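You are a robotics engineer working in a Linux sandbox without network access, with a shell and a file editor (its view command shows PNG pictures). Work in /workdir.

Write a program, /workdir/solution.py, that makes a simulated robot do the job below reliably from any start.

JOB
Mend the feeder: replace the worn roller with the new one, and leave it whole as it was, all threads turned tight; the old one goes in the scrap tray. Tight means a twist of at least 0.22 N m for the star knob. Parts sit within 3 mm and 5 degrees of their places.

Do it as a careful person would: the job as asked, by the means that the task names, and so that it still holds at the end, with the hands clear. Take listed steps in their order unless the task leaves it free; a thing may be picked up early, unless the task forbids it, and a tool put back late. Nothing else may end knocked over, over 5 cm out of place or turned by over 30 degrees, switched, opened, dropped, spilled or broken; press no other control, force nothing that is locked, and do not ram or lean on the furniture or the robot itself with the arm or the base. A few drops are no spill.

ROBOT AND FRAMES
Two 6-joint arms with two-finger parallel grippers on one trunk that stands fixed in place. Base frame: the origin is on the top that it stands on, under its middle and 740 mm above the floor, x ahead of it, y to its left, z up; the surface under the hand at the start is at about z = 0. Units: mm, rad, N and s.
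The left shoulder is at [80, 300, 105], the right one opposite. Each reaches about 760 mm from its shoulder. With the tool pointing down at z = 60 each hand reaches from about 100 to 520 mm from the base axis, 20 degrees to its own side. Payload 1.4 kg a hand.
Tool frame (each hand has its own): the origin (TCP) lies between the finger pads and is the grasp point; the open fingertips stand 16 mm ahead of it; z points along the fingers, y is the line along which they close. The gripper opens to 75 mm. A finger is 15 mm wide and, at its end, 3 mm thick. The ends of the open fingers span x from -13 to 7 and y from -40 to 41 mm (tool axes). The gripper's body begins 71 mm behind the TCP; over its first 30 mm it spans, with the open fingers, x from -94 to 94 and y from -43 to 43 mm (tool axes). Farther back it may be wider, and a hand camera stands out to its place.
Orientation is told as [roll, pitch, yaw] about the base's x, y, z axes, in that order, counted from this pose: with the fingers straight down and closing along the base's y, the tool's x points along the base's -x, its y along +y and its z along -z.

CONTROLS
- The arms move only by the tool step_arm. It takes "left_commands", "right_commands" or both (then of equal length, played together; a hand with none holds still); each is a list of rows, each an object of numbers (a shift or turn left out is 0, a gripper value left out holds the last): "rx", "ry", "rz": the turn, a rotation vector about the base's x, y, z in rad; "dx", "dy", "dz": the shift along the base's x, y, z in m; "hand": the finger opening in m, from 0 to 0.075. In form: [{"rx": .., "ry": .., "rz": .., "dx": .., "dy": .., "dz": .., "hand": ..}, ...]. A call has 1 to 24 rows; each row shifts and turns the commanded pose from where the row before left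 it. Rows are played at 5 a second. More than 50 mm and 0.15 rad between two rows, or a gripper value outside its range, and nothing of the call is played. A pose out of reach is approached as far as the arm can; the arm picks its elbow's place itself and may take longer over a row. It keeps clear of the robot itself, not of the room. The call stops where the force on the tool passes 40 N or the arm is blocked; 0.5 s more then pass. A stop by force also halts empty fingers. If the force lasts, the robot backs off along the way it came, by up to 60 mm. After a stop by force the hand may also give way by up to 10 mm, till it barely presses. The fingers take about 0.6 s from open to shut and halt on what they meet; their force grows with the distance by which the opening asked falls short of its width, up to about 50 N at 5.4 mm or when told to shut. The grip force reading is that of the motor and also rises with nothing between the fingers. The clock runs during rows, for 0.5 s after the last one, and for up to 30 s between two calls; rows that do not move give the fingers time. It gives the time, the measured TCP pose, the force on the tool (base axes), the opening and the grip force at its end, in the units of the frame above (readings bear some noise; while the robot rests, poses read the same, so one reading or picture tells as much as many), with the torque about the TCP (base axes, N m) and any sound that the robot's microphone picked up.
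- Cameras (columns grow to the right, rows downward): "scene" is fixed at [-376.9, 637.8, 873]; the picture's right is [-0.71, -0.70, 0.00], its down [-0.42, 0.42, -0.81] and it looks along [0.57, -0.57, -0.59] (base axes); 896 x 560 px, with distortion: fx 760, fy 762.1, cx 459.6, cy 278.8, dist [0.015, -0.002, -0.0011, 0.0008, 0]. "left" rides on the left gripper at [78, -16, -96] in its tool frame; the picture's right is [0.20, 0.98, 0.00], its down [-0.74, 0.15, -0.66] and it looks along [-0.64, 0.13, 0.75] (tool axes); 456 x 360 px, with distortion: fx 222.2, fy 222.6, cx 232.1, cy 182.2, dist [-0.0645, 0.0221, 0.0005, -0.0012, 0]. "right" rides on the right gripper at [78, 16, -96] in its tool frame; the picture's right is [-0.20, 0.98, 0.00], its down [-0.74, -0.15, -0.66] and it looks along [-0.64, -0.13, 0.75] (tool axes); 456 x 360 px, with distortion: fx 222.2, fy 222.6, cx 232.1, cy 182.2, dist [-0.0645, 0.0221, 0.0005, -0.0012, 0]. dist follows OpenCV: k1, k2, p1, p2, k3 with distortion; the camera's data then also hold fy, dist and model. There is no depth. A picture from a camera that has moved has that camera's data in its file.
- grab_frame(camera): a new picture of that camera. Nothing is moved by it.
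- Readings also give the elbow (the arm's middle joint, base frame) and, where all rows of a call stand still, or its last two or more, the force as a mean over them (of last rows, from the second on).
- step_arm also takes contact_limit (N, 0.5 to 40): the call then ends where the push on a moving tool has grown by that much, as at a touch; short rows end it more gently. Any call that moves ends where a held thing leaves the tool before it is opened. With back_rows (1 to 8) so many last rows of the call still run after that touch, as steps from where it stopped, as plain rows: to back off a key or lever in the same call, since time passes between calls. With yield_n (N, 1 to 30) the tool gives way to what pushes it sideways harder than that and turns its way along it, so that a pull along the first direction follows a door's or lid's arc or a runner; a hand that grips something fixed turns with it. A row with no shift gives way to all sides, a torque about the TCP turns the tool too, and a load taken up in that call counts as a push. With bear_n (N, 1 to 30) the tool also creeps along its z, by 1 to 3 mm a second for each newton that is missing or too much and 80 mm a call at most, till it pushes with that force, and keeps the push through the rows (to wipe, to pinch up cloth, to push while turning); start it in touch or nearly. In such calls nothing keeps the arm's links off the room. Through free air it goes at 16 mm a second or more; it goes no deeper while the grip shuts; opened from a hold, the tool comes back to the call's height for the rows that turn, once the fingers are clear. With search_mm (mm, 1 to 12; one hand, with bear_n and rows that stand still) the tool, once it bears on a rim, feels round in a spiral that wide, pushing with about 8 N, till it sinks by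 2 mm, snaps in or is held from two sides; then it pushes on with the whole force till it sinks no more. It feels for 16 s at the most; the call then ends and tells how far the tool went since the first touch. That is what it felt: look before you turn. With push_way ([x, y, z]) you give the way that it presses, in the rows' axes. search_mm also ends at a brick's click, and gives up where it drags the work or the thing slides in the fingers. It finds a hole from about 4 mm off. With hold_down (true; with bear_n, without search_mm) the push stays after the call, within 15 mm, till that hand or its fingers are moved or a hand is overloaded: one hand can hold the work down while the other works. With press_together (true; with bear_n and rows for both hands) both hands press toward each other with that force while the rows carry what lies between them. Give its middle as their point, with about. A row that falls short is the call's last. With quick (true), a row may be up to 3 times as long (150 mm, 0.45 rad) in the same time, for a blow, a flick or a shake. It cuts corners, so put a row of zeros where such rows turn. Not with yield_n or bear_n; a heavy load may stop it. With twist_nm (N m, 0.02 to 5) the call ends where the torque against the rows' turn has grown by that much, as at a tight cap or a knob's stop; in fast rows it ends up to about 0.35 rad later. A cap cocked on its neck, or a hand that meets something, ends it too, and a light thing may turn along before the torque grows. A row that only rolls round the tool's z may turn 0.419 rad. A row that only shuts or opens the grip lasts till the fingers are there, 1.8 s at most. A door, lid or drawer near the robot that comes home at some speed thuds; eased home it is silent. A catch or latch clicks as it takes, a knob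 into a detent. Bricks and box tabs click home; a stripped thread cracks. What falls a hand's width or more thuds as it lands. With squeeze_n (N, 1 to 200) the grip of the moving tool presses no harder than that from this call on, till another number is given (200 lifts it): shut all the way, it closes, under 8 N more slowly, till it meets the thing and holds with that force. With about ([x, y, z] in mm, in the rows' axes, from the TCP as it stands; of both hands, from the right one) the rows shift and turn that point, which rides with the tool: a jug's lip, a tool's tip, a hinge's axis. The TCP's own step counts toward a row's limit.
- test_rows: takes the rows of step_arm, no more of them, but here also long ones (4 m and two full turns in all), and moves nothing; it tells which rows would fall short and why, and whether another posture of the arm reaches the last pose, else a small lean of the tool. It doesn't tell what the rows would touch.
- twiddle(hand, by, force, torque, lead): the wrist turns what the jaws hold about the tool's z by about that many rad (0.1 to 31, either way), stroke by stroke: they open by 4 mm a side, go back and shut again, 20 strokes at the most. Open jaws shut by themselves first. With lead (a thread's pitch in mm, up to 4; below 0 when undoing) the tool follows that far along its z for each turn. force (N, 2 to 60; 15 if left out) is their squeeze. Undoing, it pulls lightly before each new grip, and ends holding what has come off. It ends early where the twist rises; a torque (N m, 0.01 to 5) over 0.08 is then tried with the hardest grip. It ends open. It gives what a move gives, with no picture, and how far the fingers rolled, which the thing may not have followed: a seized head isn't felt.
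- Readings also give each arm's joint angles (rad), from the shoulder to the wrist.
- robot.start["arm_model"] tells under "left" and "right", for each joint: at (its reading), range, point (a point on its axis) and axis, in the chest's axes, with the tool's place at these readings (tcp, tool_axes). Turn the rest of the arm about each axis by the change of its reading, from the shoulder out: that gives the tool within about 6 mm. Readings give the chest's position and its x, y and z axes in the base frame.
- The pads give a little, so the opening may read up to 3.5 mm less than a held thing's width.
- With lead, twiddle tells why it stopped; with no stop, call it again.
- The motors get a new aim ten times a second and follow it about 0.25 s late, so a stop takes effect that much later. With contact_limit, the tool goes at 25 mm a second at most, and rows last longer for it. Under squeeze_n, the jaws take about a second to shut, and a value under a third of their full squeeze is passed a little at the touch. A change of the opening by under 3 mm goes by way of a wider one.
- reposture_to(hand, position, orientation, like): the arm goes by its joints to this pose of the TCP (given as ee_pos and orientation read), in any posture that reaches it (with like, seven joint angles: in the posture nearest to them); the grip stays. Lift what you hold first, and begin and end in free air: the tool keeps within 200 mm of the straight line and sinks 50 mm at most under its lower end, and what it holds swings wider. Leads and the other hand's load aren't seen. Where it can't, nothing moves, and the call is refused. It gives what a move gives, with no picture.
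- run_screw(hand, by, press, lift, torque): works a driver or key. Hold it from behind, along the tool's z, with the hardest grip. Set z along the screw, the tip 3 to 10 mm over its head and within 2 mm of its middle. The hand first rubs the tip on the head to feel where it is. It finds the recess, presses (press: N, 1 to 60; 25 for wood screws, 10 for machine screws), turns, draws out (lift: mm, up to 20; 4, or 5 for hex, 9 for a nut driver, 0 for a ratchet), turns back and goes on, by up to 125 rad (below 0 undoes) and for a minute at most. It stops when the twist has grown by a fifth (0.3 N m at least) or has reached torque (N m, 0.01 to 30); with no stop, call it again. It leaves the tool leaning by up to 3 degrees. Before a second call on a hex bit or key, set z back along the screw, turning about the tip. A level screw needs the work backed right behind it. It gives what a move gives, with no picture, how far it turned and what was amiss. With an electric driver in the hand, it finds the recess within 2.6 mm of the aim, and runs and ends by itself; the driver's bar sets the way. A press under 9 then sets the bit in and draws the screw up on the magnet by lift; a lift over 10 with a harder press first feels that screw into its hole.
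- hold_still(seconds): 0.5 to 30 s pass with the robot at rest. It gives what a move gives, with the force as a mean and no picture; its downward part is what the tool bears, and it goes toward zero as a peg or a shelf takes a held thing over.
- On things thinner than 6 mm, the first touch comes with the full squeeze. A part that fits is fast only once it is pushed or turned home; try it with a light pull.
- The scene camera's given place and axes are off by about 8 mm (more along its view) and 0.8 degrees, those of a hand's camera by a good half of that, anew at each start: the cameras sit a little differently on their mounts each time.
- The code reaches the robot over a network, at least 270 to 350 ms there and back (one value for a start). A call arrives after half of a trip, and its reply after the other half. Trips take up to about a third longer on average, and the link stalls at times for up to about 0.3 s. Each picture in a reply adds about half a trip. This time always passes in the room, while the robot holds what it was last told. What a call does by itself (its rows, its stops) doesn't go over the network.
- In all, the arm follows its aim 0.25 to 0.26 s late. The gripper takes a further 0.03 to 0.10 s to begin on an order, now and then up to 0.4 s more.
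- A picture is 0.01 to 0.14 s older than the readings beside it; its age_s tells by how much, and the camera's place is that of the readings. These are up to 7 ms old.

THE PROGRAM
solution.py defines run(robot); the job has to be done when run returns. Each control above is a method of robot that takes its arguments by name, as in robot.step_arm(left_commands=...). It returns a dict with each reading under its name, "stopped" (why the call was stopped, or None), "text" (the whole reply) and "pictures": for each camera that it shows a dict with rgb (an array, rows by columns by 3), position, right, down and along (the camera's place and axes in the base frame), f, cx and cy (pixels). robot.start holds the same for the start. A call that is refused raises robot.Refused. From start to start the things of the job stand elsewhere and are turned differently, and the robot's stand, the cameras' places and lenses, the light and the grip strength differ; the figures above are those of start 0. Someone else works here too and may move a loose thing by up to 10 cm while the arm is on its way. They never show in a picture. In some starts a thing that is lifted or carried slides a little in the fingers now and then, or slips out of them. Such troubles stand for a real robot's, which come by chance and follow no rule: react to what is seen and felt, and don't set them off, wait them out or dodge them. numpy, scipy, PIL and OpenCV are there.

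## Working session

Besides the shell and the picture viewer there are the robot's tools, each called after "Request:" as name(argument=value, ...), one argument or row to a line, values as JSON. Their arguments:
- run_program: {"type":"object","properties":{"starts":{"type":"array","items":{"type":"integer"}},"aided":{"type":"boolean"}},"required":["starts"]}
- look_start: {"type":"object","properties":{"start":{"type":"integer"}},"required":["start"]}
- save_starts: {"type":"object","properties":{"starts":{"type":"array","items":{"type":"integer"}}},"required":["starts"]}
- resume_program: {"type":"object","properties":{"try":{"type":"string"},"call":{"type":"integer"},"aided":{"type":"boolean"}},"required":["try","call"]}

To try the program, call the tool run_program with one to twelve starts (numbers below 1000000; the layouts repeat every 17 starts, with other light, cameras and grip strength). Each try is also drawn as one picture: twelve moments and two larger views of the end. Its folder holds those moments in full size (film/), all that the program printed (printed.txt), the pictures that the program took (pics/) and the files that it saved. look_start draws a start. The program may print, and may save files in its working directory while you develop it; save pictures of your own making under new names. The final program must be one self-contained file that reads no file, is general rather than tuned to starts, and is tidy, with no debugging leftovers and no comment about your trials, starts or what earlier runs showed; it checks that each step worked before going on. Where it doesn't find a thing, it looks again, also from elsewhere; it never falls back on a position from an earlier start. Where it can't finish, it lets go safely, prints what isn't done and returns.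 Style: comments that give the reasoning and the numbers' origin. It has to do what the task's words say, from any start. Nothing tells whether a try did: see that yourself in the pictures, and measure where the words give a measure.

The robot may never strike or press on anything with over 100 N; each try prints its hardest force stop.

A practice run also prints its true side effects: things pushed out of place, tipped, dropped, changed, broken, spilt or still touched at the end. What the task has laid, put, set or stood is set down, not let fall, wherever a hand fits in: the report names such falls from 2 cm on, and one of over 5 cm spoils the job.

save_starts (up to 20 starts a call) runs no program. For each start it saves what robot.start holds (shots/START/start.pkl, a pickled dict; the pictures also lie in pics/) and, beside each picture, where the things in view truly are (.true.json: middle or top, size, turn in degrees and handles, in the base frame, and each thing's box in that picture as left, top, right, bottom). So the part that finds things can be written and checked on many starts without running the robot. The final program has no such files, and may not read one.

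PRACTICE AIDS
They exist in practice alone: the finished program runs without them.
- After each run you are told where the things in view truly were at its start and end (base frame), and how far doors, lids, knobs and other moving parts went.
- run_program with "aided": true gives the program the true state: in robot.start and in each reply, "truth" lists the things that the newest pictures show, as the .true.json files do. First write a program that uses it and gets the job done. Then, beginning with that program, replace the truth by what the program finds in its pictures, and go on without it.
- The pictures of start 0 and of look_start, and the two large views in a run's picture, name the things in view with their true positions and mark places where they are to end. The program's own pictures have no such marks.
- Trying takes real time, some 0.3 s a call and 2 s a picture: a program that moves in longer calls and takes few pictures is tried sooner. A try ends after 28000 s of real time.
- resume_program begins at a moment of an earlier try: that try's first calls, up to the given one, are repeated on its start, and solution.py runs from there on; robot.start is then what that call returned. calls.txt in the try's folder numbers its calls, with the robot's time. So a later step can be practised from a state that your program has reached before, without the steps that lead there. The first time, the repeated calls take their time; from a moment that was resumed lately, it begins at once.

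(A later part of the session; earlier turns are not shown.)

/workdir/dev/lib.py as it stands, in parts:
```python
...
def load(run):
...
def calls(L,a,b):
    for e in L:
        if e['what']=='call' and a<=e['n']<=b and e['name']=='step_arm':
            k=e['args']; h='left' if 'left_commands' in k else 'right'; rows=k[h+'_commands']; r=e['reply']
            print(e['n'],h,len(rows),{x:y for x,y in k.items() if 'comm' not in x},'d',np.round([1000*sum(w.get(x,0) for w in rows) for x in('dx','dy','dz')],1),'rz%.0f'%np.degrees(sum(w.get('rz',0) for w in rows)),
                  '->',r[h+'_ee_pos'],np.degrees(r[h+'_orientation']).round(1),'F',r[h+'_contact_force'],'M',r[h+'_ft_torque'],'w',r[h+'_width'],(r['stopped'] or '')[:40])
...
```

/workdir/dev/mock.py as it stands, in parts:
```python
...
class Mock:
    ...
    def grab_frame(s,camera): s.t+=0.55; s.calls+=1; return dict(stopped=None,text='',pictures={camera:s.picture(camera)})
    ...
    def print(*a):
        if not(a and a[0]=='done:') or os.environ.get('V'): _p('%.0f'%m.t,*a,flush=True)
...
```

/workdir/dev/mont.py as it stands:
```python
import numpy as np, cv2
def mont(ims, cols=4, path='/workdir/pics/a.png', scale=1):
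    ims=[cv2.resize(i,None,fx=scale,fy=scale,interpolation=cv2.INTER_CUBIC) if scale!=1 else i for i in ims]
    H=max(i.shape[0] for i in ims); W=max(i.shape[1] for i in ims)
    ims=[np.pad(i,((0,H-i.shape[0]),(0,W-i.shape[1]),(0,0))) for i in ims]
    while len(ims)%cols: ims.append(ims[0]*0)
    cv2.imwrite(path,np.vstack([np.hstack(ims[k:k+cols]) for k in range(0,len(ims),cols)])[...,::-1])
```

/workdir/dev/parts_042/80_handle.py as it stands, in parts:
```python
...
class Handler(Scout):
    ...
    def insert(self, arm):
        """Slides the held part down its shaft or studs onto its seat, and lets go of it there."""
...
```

Request:
run_program(
  starts=[210,207,80,81,82,83,84,85,86,87,88,89],
)

```text
start 210: the program ran to its end; ended at 680 s after 264 calls; force stops 0; side effects: none; picture: runs/044_start210/film.png
truly, at the start (base frame, mm): rubber roller middle [370.0, 310.0, 43.0], turned -90.0 degrees; brass collar middle [370.0, 310.0, 73.0], turned -90.0 degrees; new roller middle [350.0, 496.0, 21.0], turned 10.0 degrees; brass collar middle [370.0, 250.0, 73.0], turned -90.0 degrees; rubber roller middle [370.0, 190.0, 43.0], turned -90.0 degrees; brass collar middle [370.0, 190.0, 73.0], turned -90.0 degrees; bridge bar middle [370.0, 250.0, 90.0], turned -90.0 degrees; star knob middle [370.0, 365.0, 110.0], turned -90.0 degrees; star knob middle [370.0, 135.0, 110.0], turned -90.0 degrees; worn roller middle [370.0, 250.0, 43.0], turned -90.0 degrees; leaflet middle [571.0, 175.0, 133.0], turned -85.0 degrees; scrap tray middle [300.0, -91.0, 18.0], turned -72.0 degrees; edge band roll middle [700.0, -250.0, 11.0], turned -65.0 degrees
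truly, at the end (base frame, mm): rubber roller middle [370.0, 310.0, 43.0], turned -90.0 degrees; brass collar middle [370.0, 310.0, 73.0], turned -90.0 degrees; new roller middle [370.0, 250.0, 43.0], turned -110.0 degrees; brass collar middle [370.0, 250.0, 73.0], turned -108.0 degrees; rubber roller middle [370.0, 190.0, 43.0], turned -90.0 degrees; brass collar middle [370.0, 190.0, 73.0], turned -90.0 degrees; bridge bar middle [369.0, 251.0, 90.0], turned -90.0 degrees; star knob middle [370.0, 365.0, 110.0], turned -50.0 degrees; star knob middle [370.0, 135.0, 110.0], turned -35.0 degrees; worn roller middle [299.0, -87.0, 25.0], turned -59.0 degrees; scrap tray top [300.0, -91.0, 4.0], turned -72.0 degrees; scrap tray middle [300.0, -91.0, 18.0], turned -72.0 degrees
146 #46 done: take off the left knob
255 #77 done: take off the right knob
281 #95 done: take off the bar
308 #111 done: take off the collar
339 #127 done: put the worn roller in the scrap tray
376 #146 done: put on the new roller
405 #166 done: put on the collar
434 #185 done: put on the bar
556 #226 done: put on the right knob
675 #263 done: put on the left knob
679 #264 END real 1262 cpu 51

start 207: the program ran to its end; ended at 671 s after 268 calls; force stops 0; side effects: none; picture: runs/044_start207/film.png
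truly, at the start (base frame, mm): rubber roller middle [270.0, 360.0, 43.0], turned -90.0 degrees; brass collar middle [270.0, 360.0, 73.0], turned -90.0 degrees; new roller middle [126.0, 509.0, 21.0], turned -179.0 degrees; brass collar middle [270.0, 300.0, 73.0], turned -90.0 degrees; rubber roller middle [270.0, 240.0, 43.0], turned -90.0 degrees; brass collar middle [270.0, 240.0, 73.0], turned -90.0 degrees; bridge bar middle [270.0, 300.0, 90.0], turned -90.0 degrees; star knob middle [270.0, 415.0, 110.0], turned -90.0 degrees; star knob middle [270.0, 185.0, 110.0], turned -90.0 degrees; worn roller middle [270.0, 300.0, 43.0], turned -90.0 degrees; leaflet middle [456.0, 237.0, 133.0], turned -95.0 degrees; edge band roll middle [600.0, -200.0, 11.0], turned -65.0 degrees; scrap tray middle [193.0, 38.0, 18.0], turned -117.0 degrees
truly, at the end (base frame, mm): rubber roller middle [270.0, 360.0, 43.0], turned -90.0 degrees; brass collar middle [270.0, 360.0, 73.0], turned -90.0 degrees; new roller middle [270.0, 300.0, 43.0], turned 20.0 degrees; brass collar middle [270.0, 300.0, 73.0], turned -88.0 degrees; rubber roller middle [270.0, 240.0, 43.0], turned -90.0 degrees; brass collar middle [270.0, 240.0, 73.0], turned -90.0 degrees; bridge bar middle [270.0, 300.0, 90.0], turned -90.0 degrees; star knob middle [270.0, 415.0, 110.0], turned -34.0 degrees; star knob middle [270.0, 185.0, 110.0], turned -35.0 degrees; leaflet middle [456.0, 237.0, 133.0], turned -95.0 degrees
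133 #47 done: take off the left knob
243 #81 done: take off the right knob
274 #98 done: take off the bar
303 #115 done: take off the collar
338 #134 done: put the worn roller in the scrap tray
372 #152 done: put on the new roller
399 #171 done: put on the collar
433 #191 done: put on the bar
554 #230 done: put on the right knob
667 #267 done: put on the left knob
671 #268 END real 1249 cpu 43

start 80: the program ran to its end; ended at 672 s after 264 calls; force stops 0; side effects: none; picture: runs/044_start80/film.png
truly, at the start (base frame, mm): rubber roller middle [320.0, 310.0, 43.0], turned -90.0 degrees; brass collar middle [320.0, 310.0, 73.0], turned -90.0 degrees; new roller middle [201.0, 410.0, 21.0], turned 174.0 degrees; brass collar middle [320.0, 250.0, 73.0], turned -90.0 degrees; rubber roller middle [320.0, 190.0, 43.0], turned -90.0 degrees; brass collar middle [320.0, 190.0, 73.0], turned -90.0 degrees; bridge bar middle [320.0, 250.0, 90.0], turned -90.0 degrees; star knob middle [320.0, 365.0, 110.0], turned -90.0 degrees; star knob middle [320.0, 135.0, 110.0], turned -90.0 degrees; worn roller middle [320.0, 250.0, 43.0], turned -90.0 degrees; scrap tray top [319.0, -23.0, 4.0], turned -110.0 degrees; leaflet middle [618.0, 187.0, 133.0], turned -103.0 degrees; edge band roll middle [650.0, -250.0, 11.0], turned -65.0 degrees; scrap tray middle [319.0, -23.0, 18.0], turned -110.0 degrees
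truly, at the end (base frame, mm): rubber roller middle [320.0, 310.0, 43.0], turned -90.0 degrees; brass collar middle [320.0, 310.0, 73.0], turned -90.0 degrees; new roller middle [320.0, 250.0, 43.0], turned 45.0 degrees; brass collar middle [320.0, 250.0, 73.0], turned -89.0 degrees; rubber roller middle [320.0, 190.0, 43.0], turned -90.0 degrees; brass collar middle [320.0, 190.0, 73.0], turned -90.0 degrees; bridge bar middle [319.0, 250.0, 90.0], turned -90.0 degrees; star knob middle [320.0, 365.0, 110.0], turned -48.0 degrees; star knob middle [320.0, 135.0, 110.0], turned -38.0 degrees; worn roller middle [317.0, -21.0, 25.0], turned -60.0 degrees; scrap tray top [319.0, -23.0, 4.0], turned -110.0 degrees
130 #45 done: take off the left knob
239 #77 done: take off the right knob
269 #93 done: take off the bar
297 #110 done: take off the collar
325 #126 done: put the worn roller in the scrap tray
362 #146 done: put on the new roller
387 #162 done: put on the collar
420 #182 done: put on the bar
538 #219 done: put on the right knob
551 #225 the left knob was not where it had been
666 #263 done: put on the left knob
671 #264 END real 1257 cpu 48

start 81: the program ran to its end; ended at 675 s after 277 calls; force stops 0; side effects: none; picture: runs/044_start81/film.png
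truly, at the start (base frame, mm): rubber roller middle [370.0, 210.0, 43.0], turned -90.0 degrees; brass collar middle [370.0, 210.0, 73.0], turned -90.0 degrees; new roller middle [215.0, 49.0, 21.0], turned 145.0 degrees; brass collar middle [370.0, 150.0, 73.0], turned -90.0 degrees; rubber roller middle [370.0, 90.0, 43.0], turned -90.0 degrees; brass collar middle [370.0, 90.0, 73.0], turned -90.0 degrees; bridge bar middle [370.0, 150.0, 90.0], turned -90.0 degrees; star knob middle [370.0, 265.0, 110.0], turned -90.0 degrees; star knob middle [370.0, 35.0, 110.0], turned -90.0 degrees; worn roller middle [370.0, 150.0, 43.0], turned -90.0 degrees; scrap tray top [223.0, -136.0, 4.0], turned -71.0 degrees; leaflet middle [594.0, 168.0, 133.0], turned -86.0 degrees; scrap tray middle [223.0, -136.0, 18.0], turned -71.0 degrees; edge band roll middle [700.0, -350.0, 11.0], turned -65.0 degrees
truly, at the end (base frame, mm): rubber roller middle [370.0, 210.0, 43.0], turned -90.0 degrees; brass collar middle [370.0, 210.0, 73.0], turned -90.0 degrees; new roller middle [370.0, 150.0, 43.0], turned 120.0 degrees; brass collar middle [370.0, 150.0, 73.0], turned -96.0 degrees; rubber roller middle [370.0, 90.0, 43.0], turned -90.0 degrees; brass collar middle [370.0, 90.0, 73.0], turned -90.0 degrees; bridge bar middle [370.0, 150.0, 90.0], turned -90.0 degrees; star knob middle [370.0, 265.0, 110.0], turned -6.0 degrees; star knob middle [370.0, 35.0, 110.0], turned -41.0 degrees; worn roller middle [221.0, -135.0, 25.0], turned -14.0 degrees; scrap tray top [223.0, -136.0, 4.0], turned -71.0 degrees; scrap tray middle [223.0, -136.0, 18.0], turned -71.0 degrees
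138 #47 done: take off the left knob
248 #77 done: take off the right knob
273 #93 done: take off the bar
299 #109 done: take off the collar
332 #128 done: put the worn roller in the scrap tray
361 #147 done: put on the new roller
395 #173 done: put on the collar
426 #195 done: put on the bar
545 #236 done: put on the right knob
669 #276 done: put on the left knob
674 #277 END real 1218 cpu 47

start 82: the program ran to its end; ended at 784 s after 312 calls; force stops 0; side effects: none; picture: runs/044_start82/film.png
truly, at the start (base frame, mm): rubber roller middle [370.0, 110.0, 43.0], turned -90.0 degrees; brass collar middle [370.0, 110.0, 73.0], turned -90.0 degrees; new roller middle [273.0, 200.0, 21.0], turned -72.0 degrees; brass collar middle [370.0, 50.0, 73.0], turned -90.0 degrees; rubber roller middle [370.0, -10.0, 43.0], turned -90.0 degrees; brass collar middle [370.0, -10.0, 73.0], turned -90.0 degrees; bridge bar middle [370.0, 50.0, 90.0], turned -90.0 degrees; star knob middle [370.0, 165.0, 110.0], turned -90.0 degrees; star knob middle [370.0, -65.0, 110.0], turned -90.0 degrees; worn roller middle [370.0, 50.0, 43.0], turned -90.0 degrees; scrap tray top [416.0, -234.0, 4.0], turned -66.0 degrees; scrap tray middle [416.0, -234.0, 18.0], turned -66.0 degrees; leaflet middle [667.0, 106.0, 133.0], turned -88.0 degrees; edge band roll middle [700.0, -450.0, 11.0], turned -65.0 degrees
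truly, at the end (base frame, mm): rubber roller middle [370.0, 110.0, 43.0], turned -90.0 degrees; brass collar middle [370.0, 110.0, 73.0], turned -90.0 degrees; new roller middle [370.0, 50.0, 43.0], turned 73.0 degrees; brass collar middle [370.0, 50.0, 73.0], turned -167.0 degrees; rubber roller middle [370.0, -10.0, 43.0], turned -90.0 degrees; brass collar middle [370.0, -10.0, 73.0], turned -90.0 degrees; bridge bar middle [369.0, 51.0, 90.0], turned -90.0 degrees; star knob middle [370.0, 165.0, 110.0], turned -28.0 degrees; worn roller middle [416.0, -236.0, 25.0], turned -136.0 degrees; scrap tray top [416.0, -234.0, 4.0], turned -66.0 degrees; scrap tray middle [416.0, -234.0, 18.0], turned -66.0 degrees
147 #52 done: take off the left knob
286 #100 done: take off the right knob
322 #119 done: take off the bar
350 #134 done: take off the collar
391 #152 done: put the worn roller in the scrap tray
433 #172 done: put on the new roller
467 #194 done: put on the collar
497 #215 done: put on the bar
649 #273 done: put on the right knob
777 #311 done: put on the left knob
784 #312 END real 1321 cpu 52

start 83: the program ran to its end; ended at 678 s after 273 calls; force stops 0; side effects: none; picture: runs/044_start83/film.png
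truly, at the start (base frame, mm): rubber roller middle [370.0, 210.0, 43.0], turned -90.0 degrees; brass collar middle [370.0, 210.0, 73.0], turned -90.0 degrees; new roller middle [196.0, 204.0, 21.0], turned -132.0 degrees; brass collar middle [370.0, 150.0, 73.0], turned -90.0 degrees; rubber roller middle [370.0, 90.0, 43.0], turned -90.0 degrees; brass collar middle [370.0, 90.0, 73.0], turned -90.0 degrees; bridge bar middle [370.0, 150.0, 90.0], turned -90.0 degrees; star knob middle [370.0, 265.0, 110.0], turned -90.0 degrees; star knob middle [370.0, 35.0, 110.0], turned -90.0 degrees; worn roller middle [370.0, 150.0, 43.0], turned -90.0 degrees; leaflet middle [579.0, 223.0, 133.0], turned -100.0 degrees; scrap tray middle [293.0, -160.0, 18.0], turned -82.0 degrees; edge band roll middle [700.0, -350.0, 11.0], turned -65.0 degrees
truly, at the end (base frame, mm): rubber roller middle [370.0, 210.0, 43.0], turned -90.0 degrees; brass collar middle [370.0, 210.0, 73.0], turned -90.0 degrees; new roller middle [370.0, 150.0, 43.0], turned 166.0 degrees; brass collar middle [370.0, 150.0, 73.0], turned -90.0 degrees; rubber roller middle [370.0, 90.0, 43.0], turned -90.0 degrees; brass collar middle [370.0, 90.0, 73.0], turned -90.0 degrees; bridge bar middle [370.0, 149.0, 90.0], turned -90.0 degrees; star knob middle [370.0, 265.0, 110.0], turned -9.0 degrees; star knob middle [370.0, 35.0, 110.0], turned -102.0 degrees; scrap tray middle [293.0, -160.0, 18.0], turned -82.0 degrees
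138 #48 done: take off the left knob
249 #80 done: take off the right knob
273 #96 done: take off the bar
301 #115 done: take off the collar
334 #130 done: put the worn roller in the scrap tray
374 #154 done: put on the new roller
403 #174 done: put on the collar
431 #193 done: put on the bar
551 #234 done: put on the right knob
673 #272 done: put on the left knob
678 #273 END real 1197 cpu 45

start 84: the program ran to its end; ended at 691 s after 277 calls; force stops 0; side effects: none; picture: runs/044_start84/film.png
truly, at the start (base frame, mm): rubber roller middle [370.0, 260.0, 43.0], turned -90.0 degrees; brass collar middle [370.0, 260.0, 73.0], turned -90.0 degrees; new roller middle [236.0, 478.0, 21.0], turned -41.0 degrees; brass collar middle [370.0, 200.0, 73.0], turned -90.0 degrees; rubber roller middle [370.0, 140.0, 43.0], turned -90.0 degrees; brass collar middle [370.0, 140.0, 73.0], turned -90.0 degrees; bridge bar middle [370.0, 200.0, 90.0], turned -90.0 degrees; star knob middle [370.0, 315.0, 110.0], turned -90.0 degrees; star knob middle [370.0, 85.0, 110.0], turned -90.0 degrees; worn roller middle [370.0, 200.0, 43.0], turned -90.0 degrees; scrap tray middle [264.0, -119.0, 18.0], turned -123.0 degrees; leaflet middle [594.0, 131.0, 133.0], turned -92.0 degrees; edge band roll middle [700.0, -300.0, 11.0], turned -65.0 degrees
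truly, at the end (base frame, mm): rubber roller middle [370.0, 260.0, 43.0], turned -90.0 degrees; brass collar middle [370.0, 260.0, 73.0], turned -90.0 degrees; new roller middle [370.0, 200.0, 43.0], turned -176.0 degrees; brass collar middle [370.0, 200.0, 73.0], turned -90.0 degrees; rubber roller middle [370.0, 140.0, 43.0], turned -90.0 degrees; bridge bar middle [371.0, 200.0, 90.0], turned -90.0 degrees; star knob middle [370.0, 315.0, 110.0], turned -176.0 degrees; star knob middle [370.0, 85.0, 110.0], turned -37.0 degrees; worn roller middle [264.0, -115.0, 25.0], turned -120.0 degrees; scrap tray top [264.0, -118.0, 4.0], turned -123.0 degrees; scrap tray middle [264.0, -118.0, 18.0], turned -123.0 degrees
136 #44 done: take off the left knob
247 #79 done: take off the right knob
277 #98 done: take off the bar
306 #114 done: take off the collar
336 #130 done: put the worn roller in the scrap tray
376 #151 done: put on the new roller
405 #171 done: put on the collar
436 #191 done: put on the bar
567 #238 done: put on the right knob
686 #276 done: put on the left knob
691 #277 END real 1209 cpu 48

start 85: the program ran to its end; ended at 800 s after 308 calls; force stops 0; side effects: none; picture: runs/044_start85/film.png
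truly, at the start (base frame, mm): rubber roller middle [370.0, 10.0, 43.0], turned -90.0 degrees; new roller middle [387.0, 272.0, 21.0], turned 31.0 degrees; rubber roller middle [370.0, -110.0, 43.0], turned -90.0 degrees; bridge bar middle [370.0, -50.0, 90.0], turned -90.0 degrees; star knob middle [370.0, 65.0, 110.0], turned -90.0 degrees; star knob middle [370.0, -165.0, 110.0], turned -90.0 degrees; worn roller middle [370.0, -50.0, 43.0], turned -90.0 degrees; scrap tray top [395.0, -341.0, 4.0], turned -115.0 degrees; scrap tray middle [395.0, -341.0, 18.0], turned -115.0 degrees; leaflet middle [655.0, -90.0, 133.0], turned -72.0 degrees; edge band roll middle [700.0, -550.0, 11.0], turned -65.0 degrees
truly, at the end (base frame, mm): rubber roller middle [370.0, 10.0, 43.0], turned -90.0 degrees; brass collar middle [370.0, 10.0, 73.0], turned -90.0 degrees; new roller middle [370.0, -50.0, 43.0], turned -43.0 degrees; brass collar middle [370.0, -50.0, 73.0], turned -44.0 degrees; rubber roller middle [370.0, -110.0, 43.0], turned -90.0 degrees; brass collar middle [370.0, -110.0, 73.0], turned -90.0 degrees; bridge bar middle [370.0, -51.0, 90.0], turned -90.0 degrees; star knob middle [370.0, 65.0, 110.0], turned -39.0 degrees; star knob middle [370.0, -165.0, 110.0], turned -37.0 degrees; worn roller middle [401.0, -345.0, 25.0], turned -179.0 degrees; scrap tray top [395.0, -341.0, 4.0], turned -115.0 degrees; scrap tray middle [395.0, -341.0, 18.0], turned -115.0 degrees
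190 #67 done: take off the left knob
305 #99 done: take off the right knob
332 #116 done: take off the bar
360 #131 done: take off the collar
392 #148 done: put the worn roller in the scrap tray
443 #179 done: put on the new roller
489 #201 done: put on the collar
519 #219 done: put on the bar
641 #257 done: put on the right knob
790 #306 done: put on the left knob
799 #308 END real 1328 cpu 49

start 86: the program ran to its end; ended at 746 s after 305 calls; force stops 0; side effects: none; picture: runs/044_start86/film.png
truly, at the start (base frame, mm): rubber roller middle [370.0, 110.0, 43.0], turned -90.0 degrees; brass collar middle [370.0, 110.0, 73.0], turned -90.0 degrees; new roller middle [203.0, 98.0, 21.0], turned 67.0 degrees; brass collar middle [370.0, 50.0, 73.0], turned -90.0 degrees; rubber roller middle [370.0, -10.0, 43.0], turned -90.0 degrees; brass collar middle [370.0, -10.0, 73.0], turned -90.0 degrees; bridge bar middle [370.0, 50.0, 90.0], turned -90.0 degrees; star knob middle [370.0, 165.0, 110.0], turned -90.0 degrees; star knob middle [370.0, -65.0, 110.0], turned -90.0 degrees; worn roller middle [370.0, 50.0, 43.0], turned -90.0 degrees; scrap tray top [246.0, -147.0, 4.0], turned -125.0 degrees; scrap tray middle [246.0, -147.0, 18.0], turned -125.0 degrees; leaflet middle [617.0, 115.0, 133.0], turned -94.0 degrees; edge band roll middle [700.0, -450.0, 11.0], turned -65.0 degrees
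truly, at the end (base frame, mm): rubber roller middle [370.0, 110.0, 43.0], turned -90.0 degrees; brass collar middle [370.0, 110.0, 73.0], turned -90.0 degrees; new roller middle [370.0, 50.0, 43.0], turned -157.0 degrees; brass collar middle [370.0, 50.0, 73.0], turned -90.0 degrees; rubber roller middle [370.0, -10.0, 43.0], turned -90.0 degrees; brass collar middle [370.0, -10.0, 73.0], turned -90.0 degrees; bridge bar middle [370.0, 51.0, 90.0], turned -90.0 degrees; star knob middle [370.0, 165.0, 110.0], turned -90.0 degrees; star knob middle [370.0, -65.0, 110.0], turned -25.0 degrees; worn roller middle [245.0, -144.0, 25.0], turned -151.0 degrees; scrap tray top [246.0, -147.0, 4.0], turned -125.0 degrees; scrap tray middle [246.0, -147.0, 18.0], turned -125.0 degrees
135 #46 done: take off the left knob
264 #91 done: take off the right knob
308 #113 done: take off the bar
340 #130 done: take off the collar
373 #147 done: put the worn roller in the scrap tray
413 #173 done: put on the new roller
449 #196 done: put on the collar
485 #220 done: put on the bar
616 #266 done: put on the right knob
739 #304 done: put on the left knob
746 #305 END real 1275 cpu 47

start 87: the program ran to its end; ended at 696 s after 269 calls; force stops 0; side effects: none; picture: runs/044_start87/film.png
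truly, at the start (base frame, mm): rubber roller middle [370.0, 360.0, 43.0], turned -90.0 degrees; brass collar middle [370.0, 360.0, 73.0], turned -90.0 degrees; new roller middle [324.0, 503.0, 21.0], turned 179.0 degrees; brass collar middle [370.0, 300.0, 73.0], turned -90.0 degrees; rubber roller middle [370.0, 240.0, 43.0], turned -90.0 degrees; brass collar middle [370.0, 240.0, 73.0], turned -90.0 degrees; bridge bar middle [370.0, 300.0, 90.0], turned -90.0 degrees; star knob middle [370.0, 415.0, 110.0], turned -90.0 degrees; star knob middle [370.0, 185.0, 110.0], turned -90.0 degrees; worn roller middle [370.0, 300.0, 43.0], turned -90.0 degrees; scrap tray middle [226.0, 122.0, 18.0], turned -62.0 degrees; leaflet middle [668.0, 259.0, 133.0], turned -86.0 degrees; edge band roll middle [700.0, -200.0, 11.0], turned -65.0 degrees
truly, at the end (base frame, mm): rubber roller middle [370.0, 360.0, 43.0], turned -90.0 degrees; brass collar middle [370.0, 360.0, 73.0], turned -90.0 degrees; new roller middle [370.0, 300.0, 43.0], turned 50.0 degrees; brass collar middle [370.0, 300.0, 73.0], turned -73.0 degrees; rubber roller middle [370.0, 240.0, 43.0], turned -90.0 degrees; bridge bar middle [371.0, 300.0, 90.0], turned -90.0 degrees; star knob middle [370.0, 415.0, 110.0], turned -100.0 degrees; star knob middle [370.0, 185.0, 110.0], turned -23.0 degrees; worn roller middle [224.0, 124.0, 25.0], turned -61.0 degrees; scrap tray middle [226.0, 122.0, 18.0], turned -62.0 degrees
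135 #47 done: take off the left knob
243 #79 done: take off the right knob
271 #95 done: take off the bar
300 #111 done: take off the collar
332 #127 done: put the worn roller in the scrap tray
373 #149 done: put on the new roller
405 #168 done: put on the collar
444 #189 done: put on the bar
570 #228 done: put on the right knob
691 #268 done: put on the left knob
696 #269 END real 1222 cpu 41

start 88: the program ran to its end; ended at 748 s after 304 calls; force stops 0; side effects: none; picture: runs/044_start88/film.png
truly, at the start (base frame, mm): rubber roller middle [270.0, 360.0, 43.0], turned -90.0 degrees; brass collar middle [270.0, 360.0, 73.0], turned -90.0 degrees; new roller middle [126.0, 509.0, 21.0], turned -179.0 degrees; brass collar middle [270.0, 300.0, 73.0], turned -90.0 degrees; rubber roller middle [270.0, 240.0, 43.0], turned -90.0 degrees; brass collar middle [270.0, 240.0, 73.0], turned -90.0 degrees; bridge bar middle [270.0, 300.0, 90.0], turned -90.0 degrees; star knob middle [270.0, 415.0, 110.0], turned -90.0 degrees; star knob middle [270.0, 185.0, 110.0], turned -90.0 degrees; worn roller middle [270.0, 300.0, 43.0], turned -90.0 degrees; leaflet middle [456.0, 237.0, 133.0], turned -95.0 degrees; edge band roll middle [600.0, -200.0, 11.0], turned -65.0 degrees; scrap tray middle [193.0, 38.0, 18.0], turned -117.0 degrees
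truly, at the end (base frame, mm): rubber roller middle [270.0, 360.0, 43.0], turned -90.0 degrees; brass collar middle [270.0, 360.0, 73.0], turned -90.0 degrees; new roller middle [270.0, 300.0, 43.0], turned 178.0 degrees; brass collar middle [270.0, 300.0, 73.0], turned -77.0 degrees; rubber roller middle [270.0, 240.0, 43.0], turned -90.0 degrees; brass collar middle [270.0, 240.0, 73.0], turned -90.0 degrees; bridge bar middle [271.0, 299.0, 90.0], turned -90.0 degrees; star knob middle [270.0, 415.0, 110.0], turned -37.0 degrees; star knob middle [270.0, 185.0, 110.0], turned -33.0 degrees; leaflet middle [456.0, 237.0, 133.0], turned -95.0 degrees
133 #47 done: take off the left knob
242 #79 done: take off the right knob
275 #98 done: take off the bar
305 #115 done: take off the collar
336 #132 done: put the worn roller in the scrap tray
358 #143 the new roller slipped out of the fingers
452 #189 done: put on the new roller
480 #207 done: put on the collar
510 #224 done: put on the bar
626 #263 done: put on the right knob
743 #303 done: put on the left knob
748 #304 END real 1277 cpu 49

start 89: the program ran to its end; ended at 672 s after 263 calls; force stops 0; side effects: none; picture: runs/044_start89/film.png
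truly, at the start (base frame, mm): rubber roller middle [320.0, 310.0, 43.0], turned -90.0 degrees; brass collar middle [320.0, 310.0, 73.0], turned -90.0 degrees; new roller middle [202.0, 508.0, 21.0], turned -88.0 degrees; brass collar middle [320.0, 250.0, 73.0], turned -90.0 degrees; rubber roller middle [320.0, 190.0, 43.0], turned -90.0 degrees; brass collar middle [320.0, 190.0, 73.0], turned -90.0 degrees; bridge bar middle [320.0, 250.0, 90.0], turned -90.0 degrees; star knob middle [320.0, 365.0, 110.0], turned -90.0 degrees; star knob middle [320.0, 135.0, 110.0], turned -90.0 degrees; worn roller middle [320.0, 250.0, 43.0], turned -90.0 degrees; scrap tray top [166.0, 39.0, 4.0], turned -91.0 degrees; leaflet middle [539.0, 230.0, 133.0], turned -104.0 degrees; edge band roll middle [650.0, -250.0, 11.0], turned -65.0 degrees; scrap tray middle [166.0, 39.0, 18.0], turned -91.0 degrees
truly, at the end (base frame, mm): rubber roller middle [320.0, 310.0, 43.0], turned -90.0 degrees; brass collar middle [320.0, 310.0, 73.0], turned -90.0 degrees; new roller middle [320.0, 250.0, 43.0], turned 150.0 degrees; brass collar middle [320.0, 250.0, 73.0], turned -90.0 degrees; rubber roller middle [320.0, 190.0, 43.0], turned -90.0 degrees; brass collar middle [320.0, 190.0, 73.0], turned -90.0 degrees; bridge bar middle [320.0, 249.0, 90.0], turned -90.0 degrees; star knob middle [320.0, 365.0, 110.0], turned -48.0 degrees; star knob middle [320.0, 135.0, 110.0], turned -33.0 degrees; worn roller middle [169.0, 39.0, 25.0], turned -90.0 degrees; scrap tray top [166.0, 39.0, 4.0], turned -91.0 degrees; leaflet middle [539.0, 230.0, 133.0], turned -104.0 degrees
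132 #45 done: take off the left knob
239 #77 done: take off the right knob
270 #95 done: take off the bar
298 #110 done: take off the collar
328 #128 done: put the worn roller in the scrap tray
345 #135 the new roller was not where it had been
376 #153 done: put on the new roller
402 #170 done: put on the collar
432 #187 done: put on the bar
550 #224 done: put on the right knob
668 #262 done: put on the left knob
672 #263 END real 1256 cpu 41
```

```bash
cd /workdir; python3 - <<'EOF'
import glob,os
for r,lo,hi in (('043_start210',227,285),('043_start207',55,80)):
    c=[l.split() for l in open(f'runs/{r}/calls.txt')]
    g=[x for x in c if x[3]=='grab_frame']
    p=[os.path.basename(f) for f in sorted(glob.glob(f'runs/{r}/pics/*.png'))][3:]
    print(len(g),len(p))
    # pictures with moves?
    print([(x[0],x[1]) for x in g][-45:] if '210' in r else [(x[0],x[1]) for x in g][:22]); print(p[-45:] if '210' in r else p[:22])
EOF
```

```text
77 77
[('136', '355.6'), ('138', '358.8'), ('142', '364.3'), ('147', '372.9'), ('149', '376.6'), ('151', '380.9'), ('153', '385.6'), ('155', '388.7'), ('159', '394.2'), ('161', '400.6'), ('166', '405.6'), ('170', '409.4'), ('176', '420.1'), ('180', '429.2'), ('182', '433.0'), ('189', '440.9'), ('191', '445.3'), ('196', '450.2'), ('203', '461.9'), ('205', '466.1'), ('209', '471.3'), ('211', '476.2'), ('216', '483.1'), ('222', '491.6'), ('228', '501.2'), ('231', '504.3'), ('233', '508.5'), ('237', '514.1'), ('239', '518.5'), ('242', '521.3'), ('248', '531.5'), ('250', '535.7'), ('252', '540.2'), ('254', '547.7'), ('256', '551.1'), ('262', '558.9'), ('264', '564.0'), ('268', '567.9'), ('292', '666.4'), ('294', '672.1'), ('296', '676.0'), ('301', '682.2'), ('303', '687.0'), ('305', '688.7'), ('329', '785.0')]
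['170_left.png', '172_left.png', '176_left.png', '182_left.png', '184_left.png', '186_left.png', '188_left.png', '190_left.png', '195_left.png', '197_left.png', '202_left.png', '206_left.png', '213_left.png', '217_left.png', '219_left.png', '227_left.png', '229_left.png', '234_left.png', '242_left.png', '244_left.png', '248_left.png', '250_left.png', '255_left.png', '262_left.png', '268_left.png', '271_left.png', '273_left.png', '278_left.png', '280_left.png', '283_left.png', '289_left.png', '291_left.png', '293_left.png', '296_left.png', '298_left.png', '304_left.png', '306_left.png', '310_left.png', '337_left.png', '339_left.png', '341_left.png', '347_left.png', '349_left.png', '351_left.png', '377_left.png']
67 67
[('5', '10.4'), ('7', '14.3'), ('9', '16.2'), ('11', '19.9'), ('13', '24.2'), ('15', '29.8'), ('16', '30.7'), ('18', '36.3'), ('20', '39.0'), ('25', '62.1'), ('41', '121.7'), ('43', '127.3'), ('47', '134.7'), ('53', '143.7'), ('55', '149.9'), ('57', '152.7'), ('77', '235.1'), ('80', '241.7'), ('86', '252.0'), ('89', '260.2'), ('91', '262.7'), ('95', '268.2')]
['006_scene.png', '008_left.png', '011_left.png', '013_left.png', '016_left.png', '019_left.png', '020_scene.png', '023_left.png', '025_left.png', '034_left.png', '059_left.png', '062_left.png', '067_left.png', '074_left.png', '077_left.png', '079_left.png', '106_left.png', '109_left.png', '116_left.png', '120_left.png', '122_left.png', '126_left.png']
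```

```bash
cd /workdir; cat > solution.py <<'EOF'
def run(robot):
    print(robot.start['text'][:1500])
    for cam in ('scene','left'):
        r=robot.grab_frame(camera=cam)
        print([(t['name'],t.get('middle'),t.get('turn')) for t in r.get('truth',[])] if isinstance(r.get('truth'),list) else r.get('truth'))
    r=robot.hold_still(seconds=1); print(r['text'][:900])
EOF
```

```text
(no output)
```

Request:
resume_program(
  try="043_start210",
  call=218,
  aided=true,
)

```text
start 210: the program ran to its end; ended at 489 s after 3 calls; force stops 0; side effects: unit bridge is still touched; picture: runs/045_start210/film.png
truly, at the start (base frame, mm): rubber roller middle [370.0, 310.0, 43.0], turned -90.0 degrees; brass collar middle [370.0, 310.0, 73.0], turned -90.0 degrees; new roller middle [350.0, 496.0, 21.0], turned 10.0 degrees; brass collar middle [370.0, 250.0, 73.0], turned -90.0 degrees; rubber roller middle [370.0, 190.0, 43.0], turned -90.0 degrees; brass collar middle [370.0, 190.0, 73.0], turned -90.0 degrees; bridge bar middle [370.0, 250.0, 90.0], turned -90.0 degrees; star knob middle [370.0, 365.0, 110.0], turned -90.0 degrees; star knob middle [370.0, 135.0, 110.0], turned -90.0 degrees; worn roller middle [370.0, 250.0, 43.0], turned -90.0 degrees; leaflet middle [571.0, 175.0, 133.0], turned -85.0 degrees; scrap tray middle [300.0, -91.0, 18.0], turned -72.0 degrees; edge band roll middle [700.0, -250.0, 11.0], turned -65.0 degrees
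truly, at the end (base frame, mm): rubber roller middle [370.0, 310.0, 43.0], turned -90.0 degrees; brass collar middle [370.0, 310.0, 73.0], turned -90.0 degrees; new roller middle [370.0, 250.0, 43.0], turned -105.0 degrees; brass collar middle [370.0, 250.0, 73.0], turned -90.0 degrees; rubber roller middle [370.0, 190.0, 43.0], turned -90.0 degrees; brass collar middle [370.0, 190.0, 73.0], turned -90.0 degrees; bridge bar middle [373.0, 226.0, 111.0], turned -89.0 degrees; star knob middle [283.0, 434.0, 13.0], turned -31.0 degrees; star knob middle [268.0, 54.0, 13.0], turned -46.0 degrees; worn roller middle [306.0, -98.0, 25.0], turned -75.0 degrees; scrap tray top [302.0, -93.0, 4.0], turned -72.0 degrees; leaflet middle [571.0, 175.0, 133.0], turned -85.0 degrees; scrap tray middle [302.0, -93.0, 18.0], turned -72.0 degrees
t: 485.6
left_ee_pos: [373.5, 234.5, 129.5]
left_orientation: [0.037, -0.054, -1.581]
left_contact_force: [-7.9, -31.1, -1.4]
left_ft_torque: [0.13, -0.03, 0.9]
left_width: 31.8
left_finger_force: 54.8
left_joint angles: [0.316, 0.18, 0.0, 1.604, 1.306, 1.531, -1.264]
left_elbow: [124.0, 279.0, 364.8]
right_ee_pos: [174.6, -483.8, 175.2]
right_orientation: [-0.002, 0.005, -1.004]
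right_contact_force: [-0.2, 0.2, 0.5]
right_ft_torque: [0.03, -0.01, 0.0]
right_width: 75.0
right_finger_force: 0.1
right_joint angles: [-1.011, -0.024, 0.0, 1.649, 1.52, 1.573, -0.007]
right_elbow: [67.0, -312.1, 368.9]
left joints allow a turn about the tool's z of: [0.524, -3.665]
chest position: [0.0, -0.1, 105.0]
chest axes: [[1.0, 0.0, 0.0], [0.0, 1.0, 0.0001], [0.0, -0.0001, 1.0]]
[('rubber roller', None, None), ('brass collar', None, None), ('new roller', None, None), ('brass collar', None, None), ('rubber roller', None, None), ('brass collar', None, None), ('bridge bar', None, None), ('star knob', None, None), ('star knob', None, None), ('worn roller', None, None), ('scrap tray', None, None), ('leaflet', None, None), ('scrap tray', None, None)]
[('rubber roller', None, None), ('brass collar', None, None), ('new roller', None, None), ('brass collar', None, None), ('rubber roller', None, None), ('brass collar', None, None), ('bridge bar', None, None), ('star knob', None, None), ('star knob', None, None), ('worn roller', None, None), ('scrap tray', None, None), ('leaflet', None, None), ('scrap tray', None, None)]
t: 488.4
left_ee_pos: [373.7, 234.4, 129.6]
left_orientation: [0.036, -0.056, -1.585]
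left_contact_force: [-5.5, -32.4, -0.3]
left_mean force: [-5.55, -32.47, -0.49]
left_ft_torque: [0.09, 0.01, 0.93]
left_width: 31.8
left_finger_force: 55.3
left_joint angles: [0.314, 0.18, 0.0, 1.604, 1.306, 1.529, -1.267]
left_elbow: [124.0, 279.0, 364.8]
right_ee_pos: [174.6, -483.8, 175.2]
right_orientation: [-0.002, 0.005, -1.004]
right_contact_force: [-0.2, -0.2, -0.6]
right_mean force: [-0.2, -0.03, -0.09]
right_ft_torque: [0.02, 0.02, 0.01]
right_width: 75.0
right_finger_force: 0.1
right_joint angles: [-1.011, -0.024, 0.0, 1.649, 1.52, 1.573, -0.007]
right_elbow: [67.0, -312.1, 368.9]
chest position: [0.0, -0.1, 105.0]
chest axes: [[1.0, 0.0, 0.0], [0.0, 1.0, 0.0001], [0.0, -0.0001, 1.0]]
```

Request:
resume_program(
  try="043_start207",
  call=45,
  aided=true,
)

```text
start 207: the program ran to its end; ended at 135 s after 3 calls; force stops 0; side effects: unit knob0 is still touched; picture: runs/046_start207/film.png
truly, at the start (base frame, mm): rubber roller middle [270.0, 360.0, 43.0], turned -90.0 degrees; brass collar middle [270.0, 360.0, 73.0], turned -90.0 degrees; new roller middle [126.0, 509.0, 21.0], turned -179.0 degrees; brass collar middle [270.0, 300.0, 73.0], turned -90.0 degrees; rubber roller middle [270.0, 240.0, 43.0], turned -90.0 degrees; brass collar middle [270.0, 240.0, 73.0], turned -90.0 degrees; bridge bar middle [270.0, 300.0, 90.0], turned -90.0 degrees; star knob middle [270.0, 415.0, 110.0], turned -90.0 degrees; star knob middle [270.0, 185.0, 110.0], turned -90.0 degrees; worn roller middle [270.0, 300.0, 43.0], turned -90.0 degrees; leaflet middle [456.0, 237.0, 133.0], turned -95.0 degrees; edge band roll middle [600.0, -200.0, 11.0], turned -65.0 degrees; scrap tray middle [193.0, 38.0, 18.0], turned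 -117.0 degrees
truly, at the end (base frame, mm): rubber roller middle [270.0, 360.0, 43.0], turned -90.0 degrees; brass collar middle [270.0, 360.0, 73.0], turned -90.0 degrees; new roller middle [126.0, 509.0, 21.0], turned -179.0 degrees; brass collar middle [270.0, 300.0, 73.0], turned -90.0 degrees; rubber roller middle [270.0, 240.0, 43.0], turned -90.0 degrees; brass collar middle [270.0, 240.0, 73.0], turned -90.0 degrees; bridge bar middle [270.0, 300.0, 90.0], turned -90.0 degrees; star knob middle [267.0, 494.0, 13.0], turned 0.0 degrees; star knob middle [270.0, 185.0, 110.0], turned -90.0 degrees; worn roller middle [270.0, 300.0, 43.0], turned -90.0 degrees; leaflet middle [456.0, 237.0, 133.0], turned -95.0 degrees
t: 131.9
left_ee_pos: [263.9, 497.5, 30.7]
left_orientation: [-0.002, -0.04, 1.061]
left_contact_force: [2.7, 2.0, 11.7]
left_ft_torque: [0.03, 0.14, 0.02]
left_width: 31.8
left_finger_force: 57.4
left_joint angles: [-0.805, 0.234, 0.0, 1.939, 0.93, 1.58, 0.257]
left_elbow: [115.9, 358.0, 361.9]
right_ee_pos: [175.0, -484.0, 175.6]
right_orientation: [-0.003, 0.004, -1.002]
right_contact_force: [0.0, 0.0, -0.4]
right_ft_torque: [0.0, -0.01, 0.0]
right_width: 75.0
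right_finger_force: 0.0
right_joint angles: [-1.009, -0.023, 0.0, 1.648, 1.52, 1.574, -0.007]
right_elbow: [66.9, -311.8, 368.9]
left joints allow a turn about the tool's z of: [2.443, -1.745]
chest position: [-0.0, 0.0, 105.0]
chest axes: [[1.0, 0.0, 0.0001], [0.0, 1.0, 0.0002], [-0.0001, -0.0002, 1.0]]
[('rubber roller', None, None), ('brass collar', None, None), ('new roller', None, None), ('brass collar', None, None), ('rubber roller', None, None), ('brass collar', None, None), ('bridge bar', None, None), ('star knob', None, None), ('star knob', None, None), ('worn roller', None, None), ('leaflet', None, None)]
[('rubber roller', None, None), ('brass collar', None, None), ('new roller', None, None), ('brass collar', None, None), ('rubber roller', None, None), ('brass collar', None, None), ('bridge bar', None, None), ('star knob', None, None), ('star knob', None, None), ('worn roller', None, None), ('leaflet', None, None)]
t: 134.6
left_ee_pos: [263.9, 497.5, 30.7]
left_orientation: [-0.002, -0.04, 1.061]
left_contact_force: [2.0, 1.7, 11.8]
left_mean force: [2.53, 2.3, 11.74]
left_ft_torque: [0.01, 0.14, 0.04]
left_width: 31.8
left_finger_force: 57.5
left_joint angles: [-0.805, 0.232, 0.0, 1.939, 0.93, 1.578, 0.257]
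left_elbow: [115.9, 358.0, 361.9]
right_ee_pos: [174.9, -484.0, 175.6]
right_orientation: [-0.003, 0.004, -1.002]
right_contact_force: [0.7, 0.2, -0.1]
right_mean force: [0.27, -0.35, 0.0]
right_ft_torque: [-0.01, 0.03, 0.02]
right_width: 75.0
right_finger_force: 0.0
right_joint angles: [-1.009, -0.023, 0.0, 1.648, 1.52, 1.574, -0.007]
right_elbow: [66.9, -311.8, 368.9]
chest position: [-0.0, 0.0, 105.0]
chest axes: [[1.0, 0.0, 0.0001], [0.0, 1.0, 0.0002], [-0.0001, -0.0002, 1.0]]
```

```bash
cd /workdir; for n in 242 244 248 250 255 262 278 280 283; do python3 -c "
import json,numpy as np
j=json.load(open('runs/043_start210/pics/${n}_left.json'))
R=np.array([j['right'],j['down'],j['along']]).T
M=np.array([[0.20,0.98,0],[-0.74,0.15,-0.66],[-0.64,0.13,0.75]]).T
T=R@np.linalg.inv(M); print($n, (np.array(j['position'])-T@[78,-16,-96]).round(1), T[:,2].round(3), np.degrees(np.arctan2(-T[0,1],T[1,1])).round(1), j['age_s'])"; done; python3 - <<'EOF'
import sys,cv2,glob
sys.path.insert(0,'/workdir/dev')
from mont import mont
ims=[]
for f in ['runs/043_start210/pics/%d_left.png'%n for n in (250,255,280,283)]+sorted(glob.glob('runs/045_start210/pics/*_left.png'))[-1:]:
    im=cv2.imread('/workdir/'+f)[...,::-1].copy(); cv2.putText(im,f[-12:-9],(5,20),0,0.6,(255,255,0),2); ims.append(im)
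im=cv2.imread(sorted(glob.glob('/workdir/runs/045_start210/pics/*_scene.png'))[-1])[...,::-1][60:420,150:606].copy(); ims.append(im)
mont(ims,3,scale=1.4)
EOF
```

```text
242 [196.4 112.9  69. ] [ 0.009 -0.034 -1.   ] -90.8 0.038
244 [192.3 110.7  20.7] [ 0.011 -0.023 -1.001] -91.3 0.018
248 [195.9 111.6  31.4] [ 0.009 -0.011 -1.001] -91.2 0.048
250 [368.7 227.1 130.6] [ 0.004 -0.064 -0.999] -91.9 0.046
255 [373.9 232.2 127. ] [ 0.025 -0.056 -0.999] -90.1 0.026
262 [195.1 127.   77.7] [ 0.005  0.052 -1.   ] -91.1 0.032
278 [193.1 109.8  33. ] [-0.004 -0.024 -1.001] -88.3 0.028
280 [373.5 244.2 133.2] [ 0.012 -0.014 -1.001] -90.6 0.049
283 [371.8 248.8 125.9] [ 0.023 -0.003 -1.001] -90.3 0.023
```

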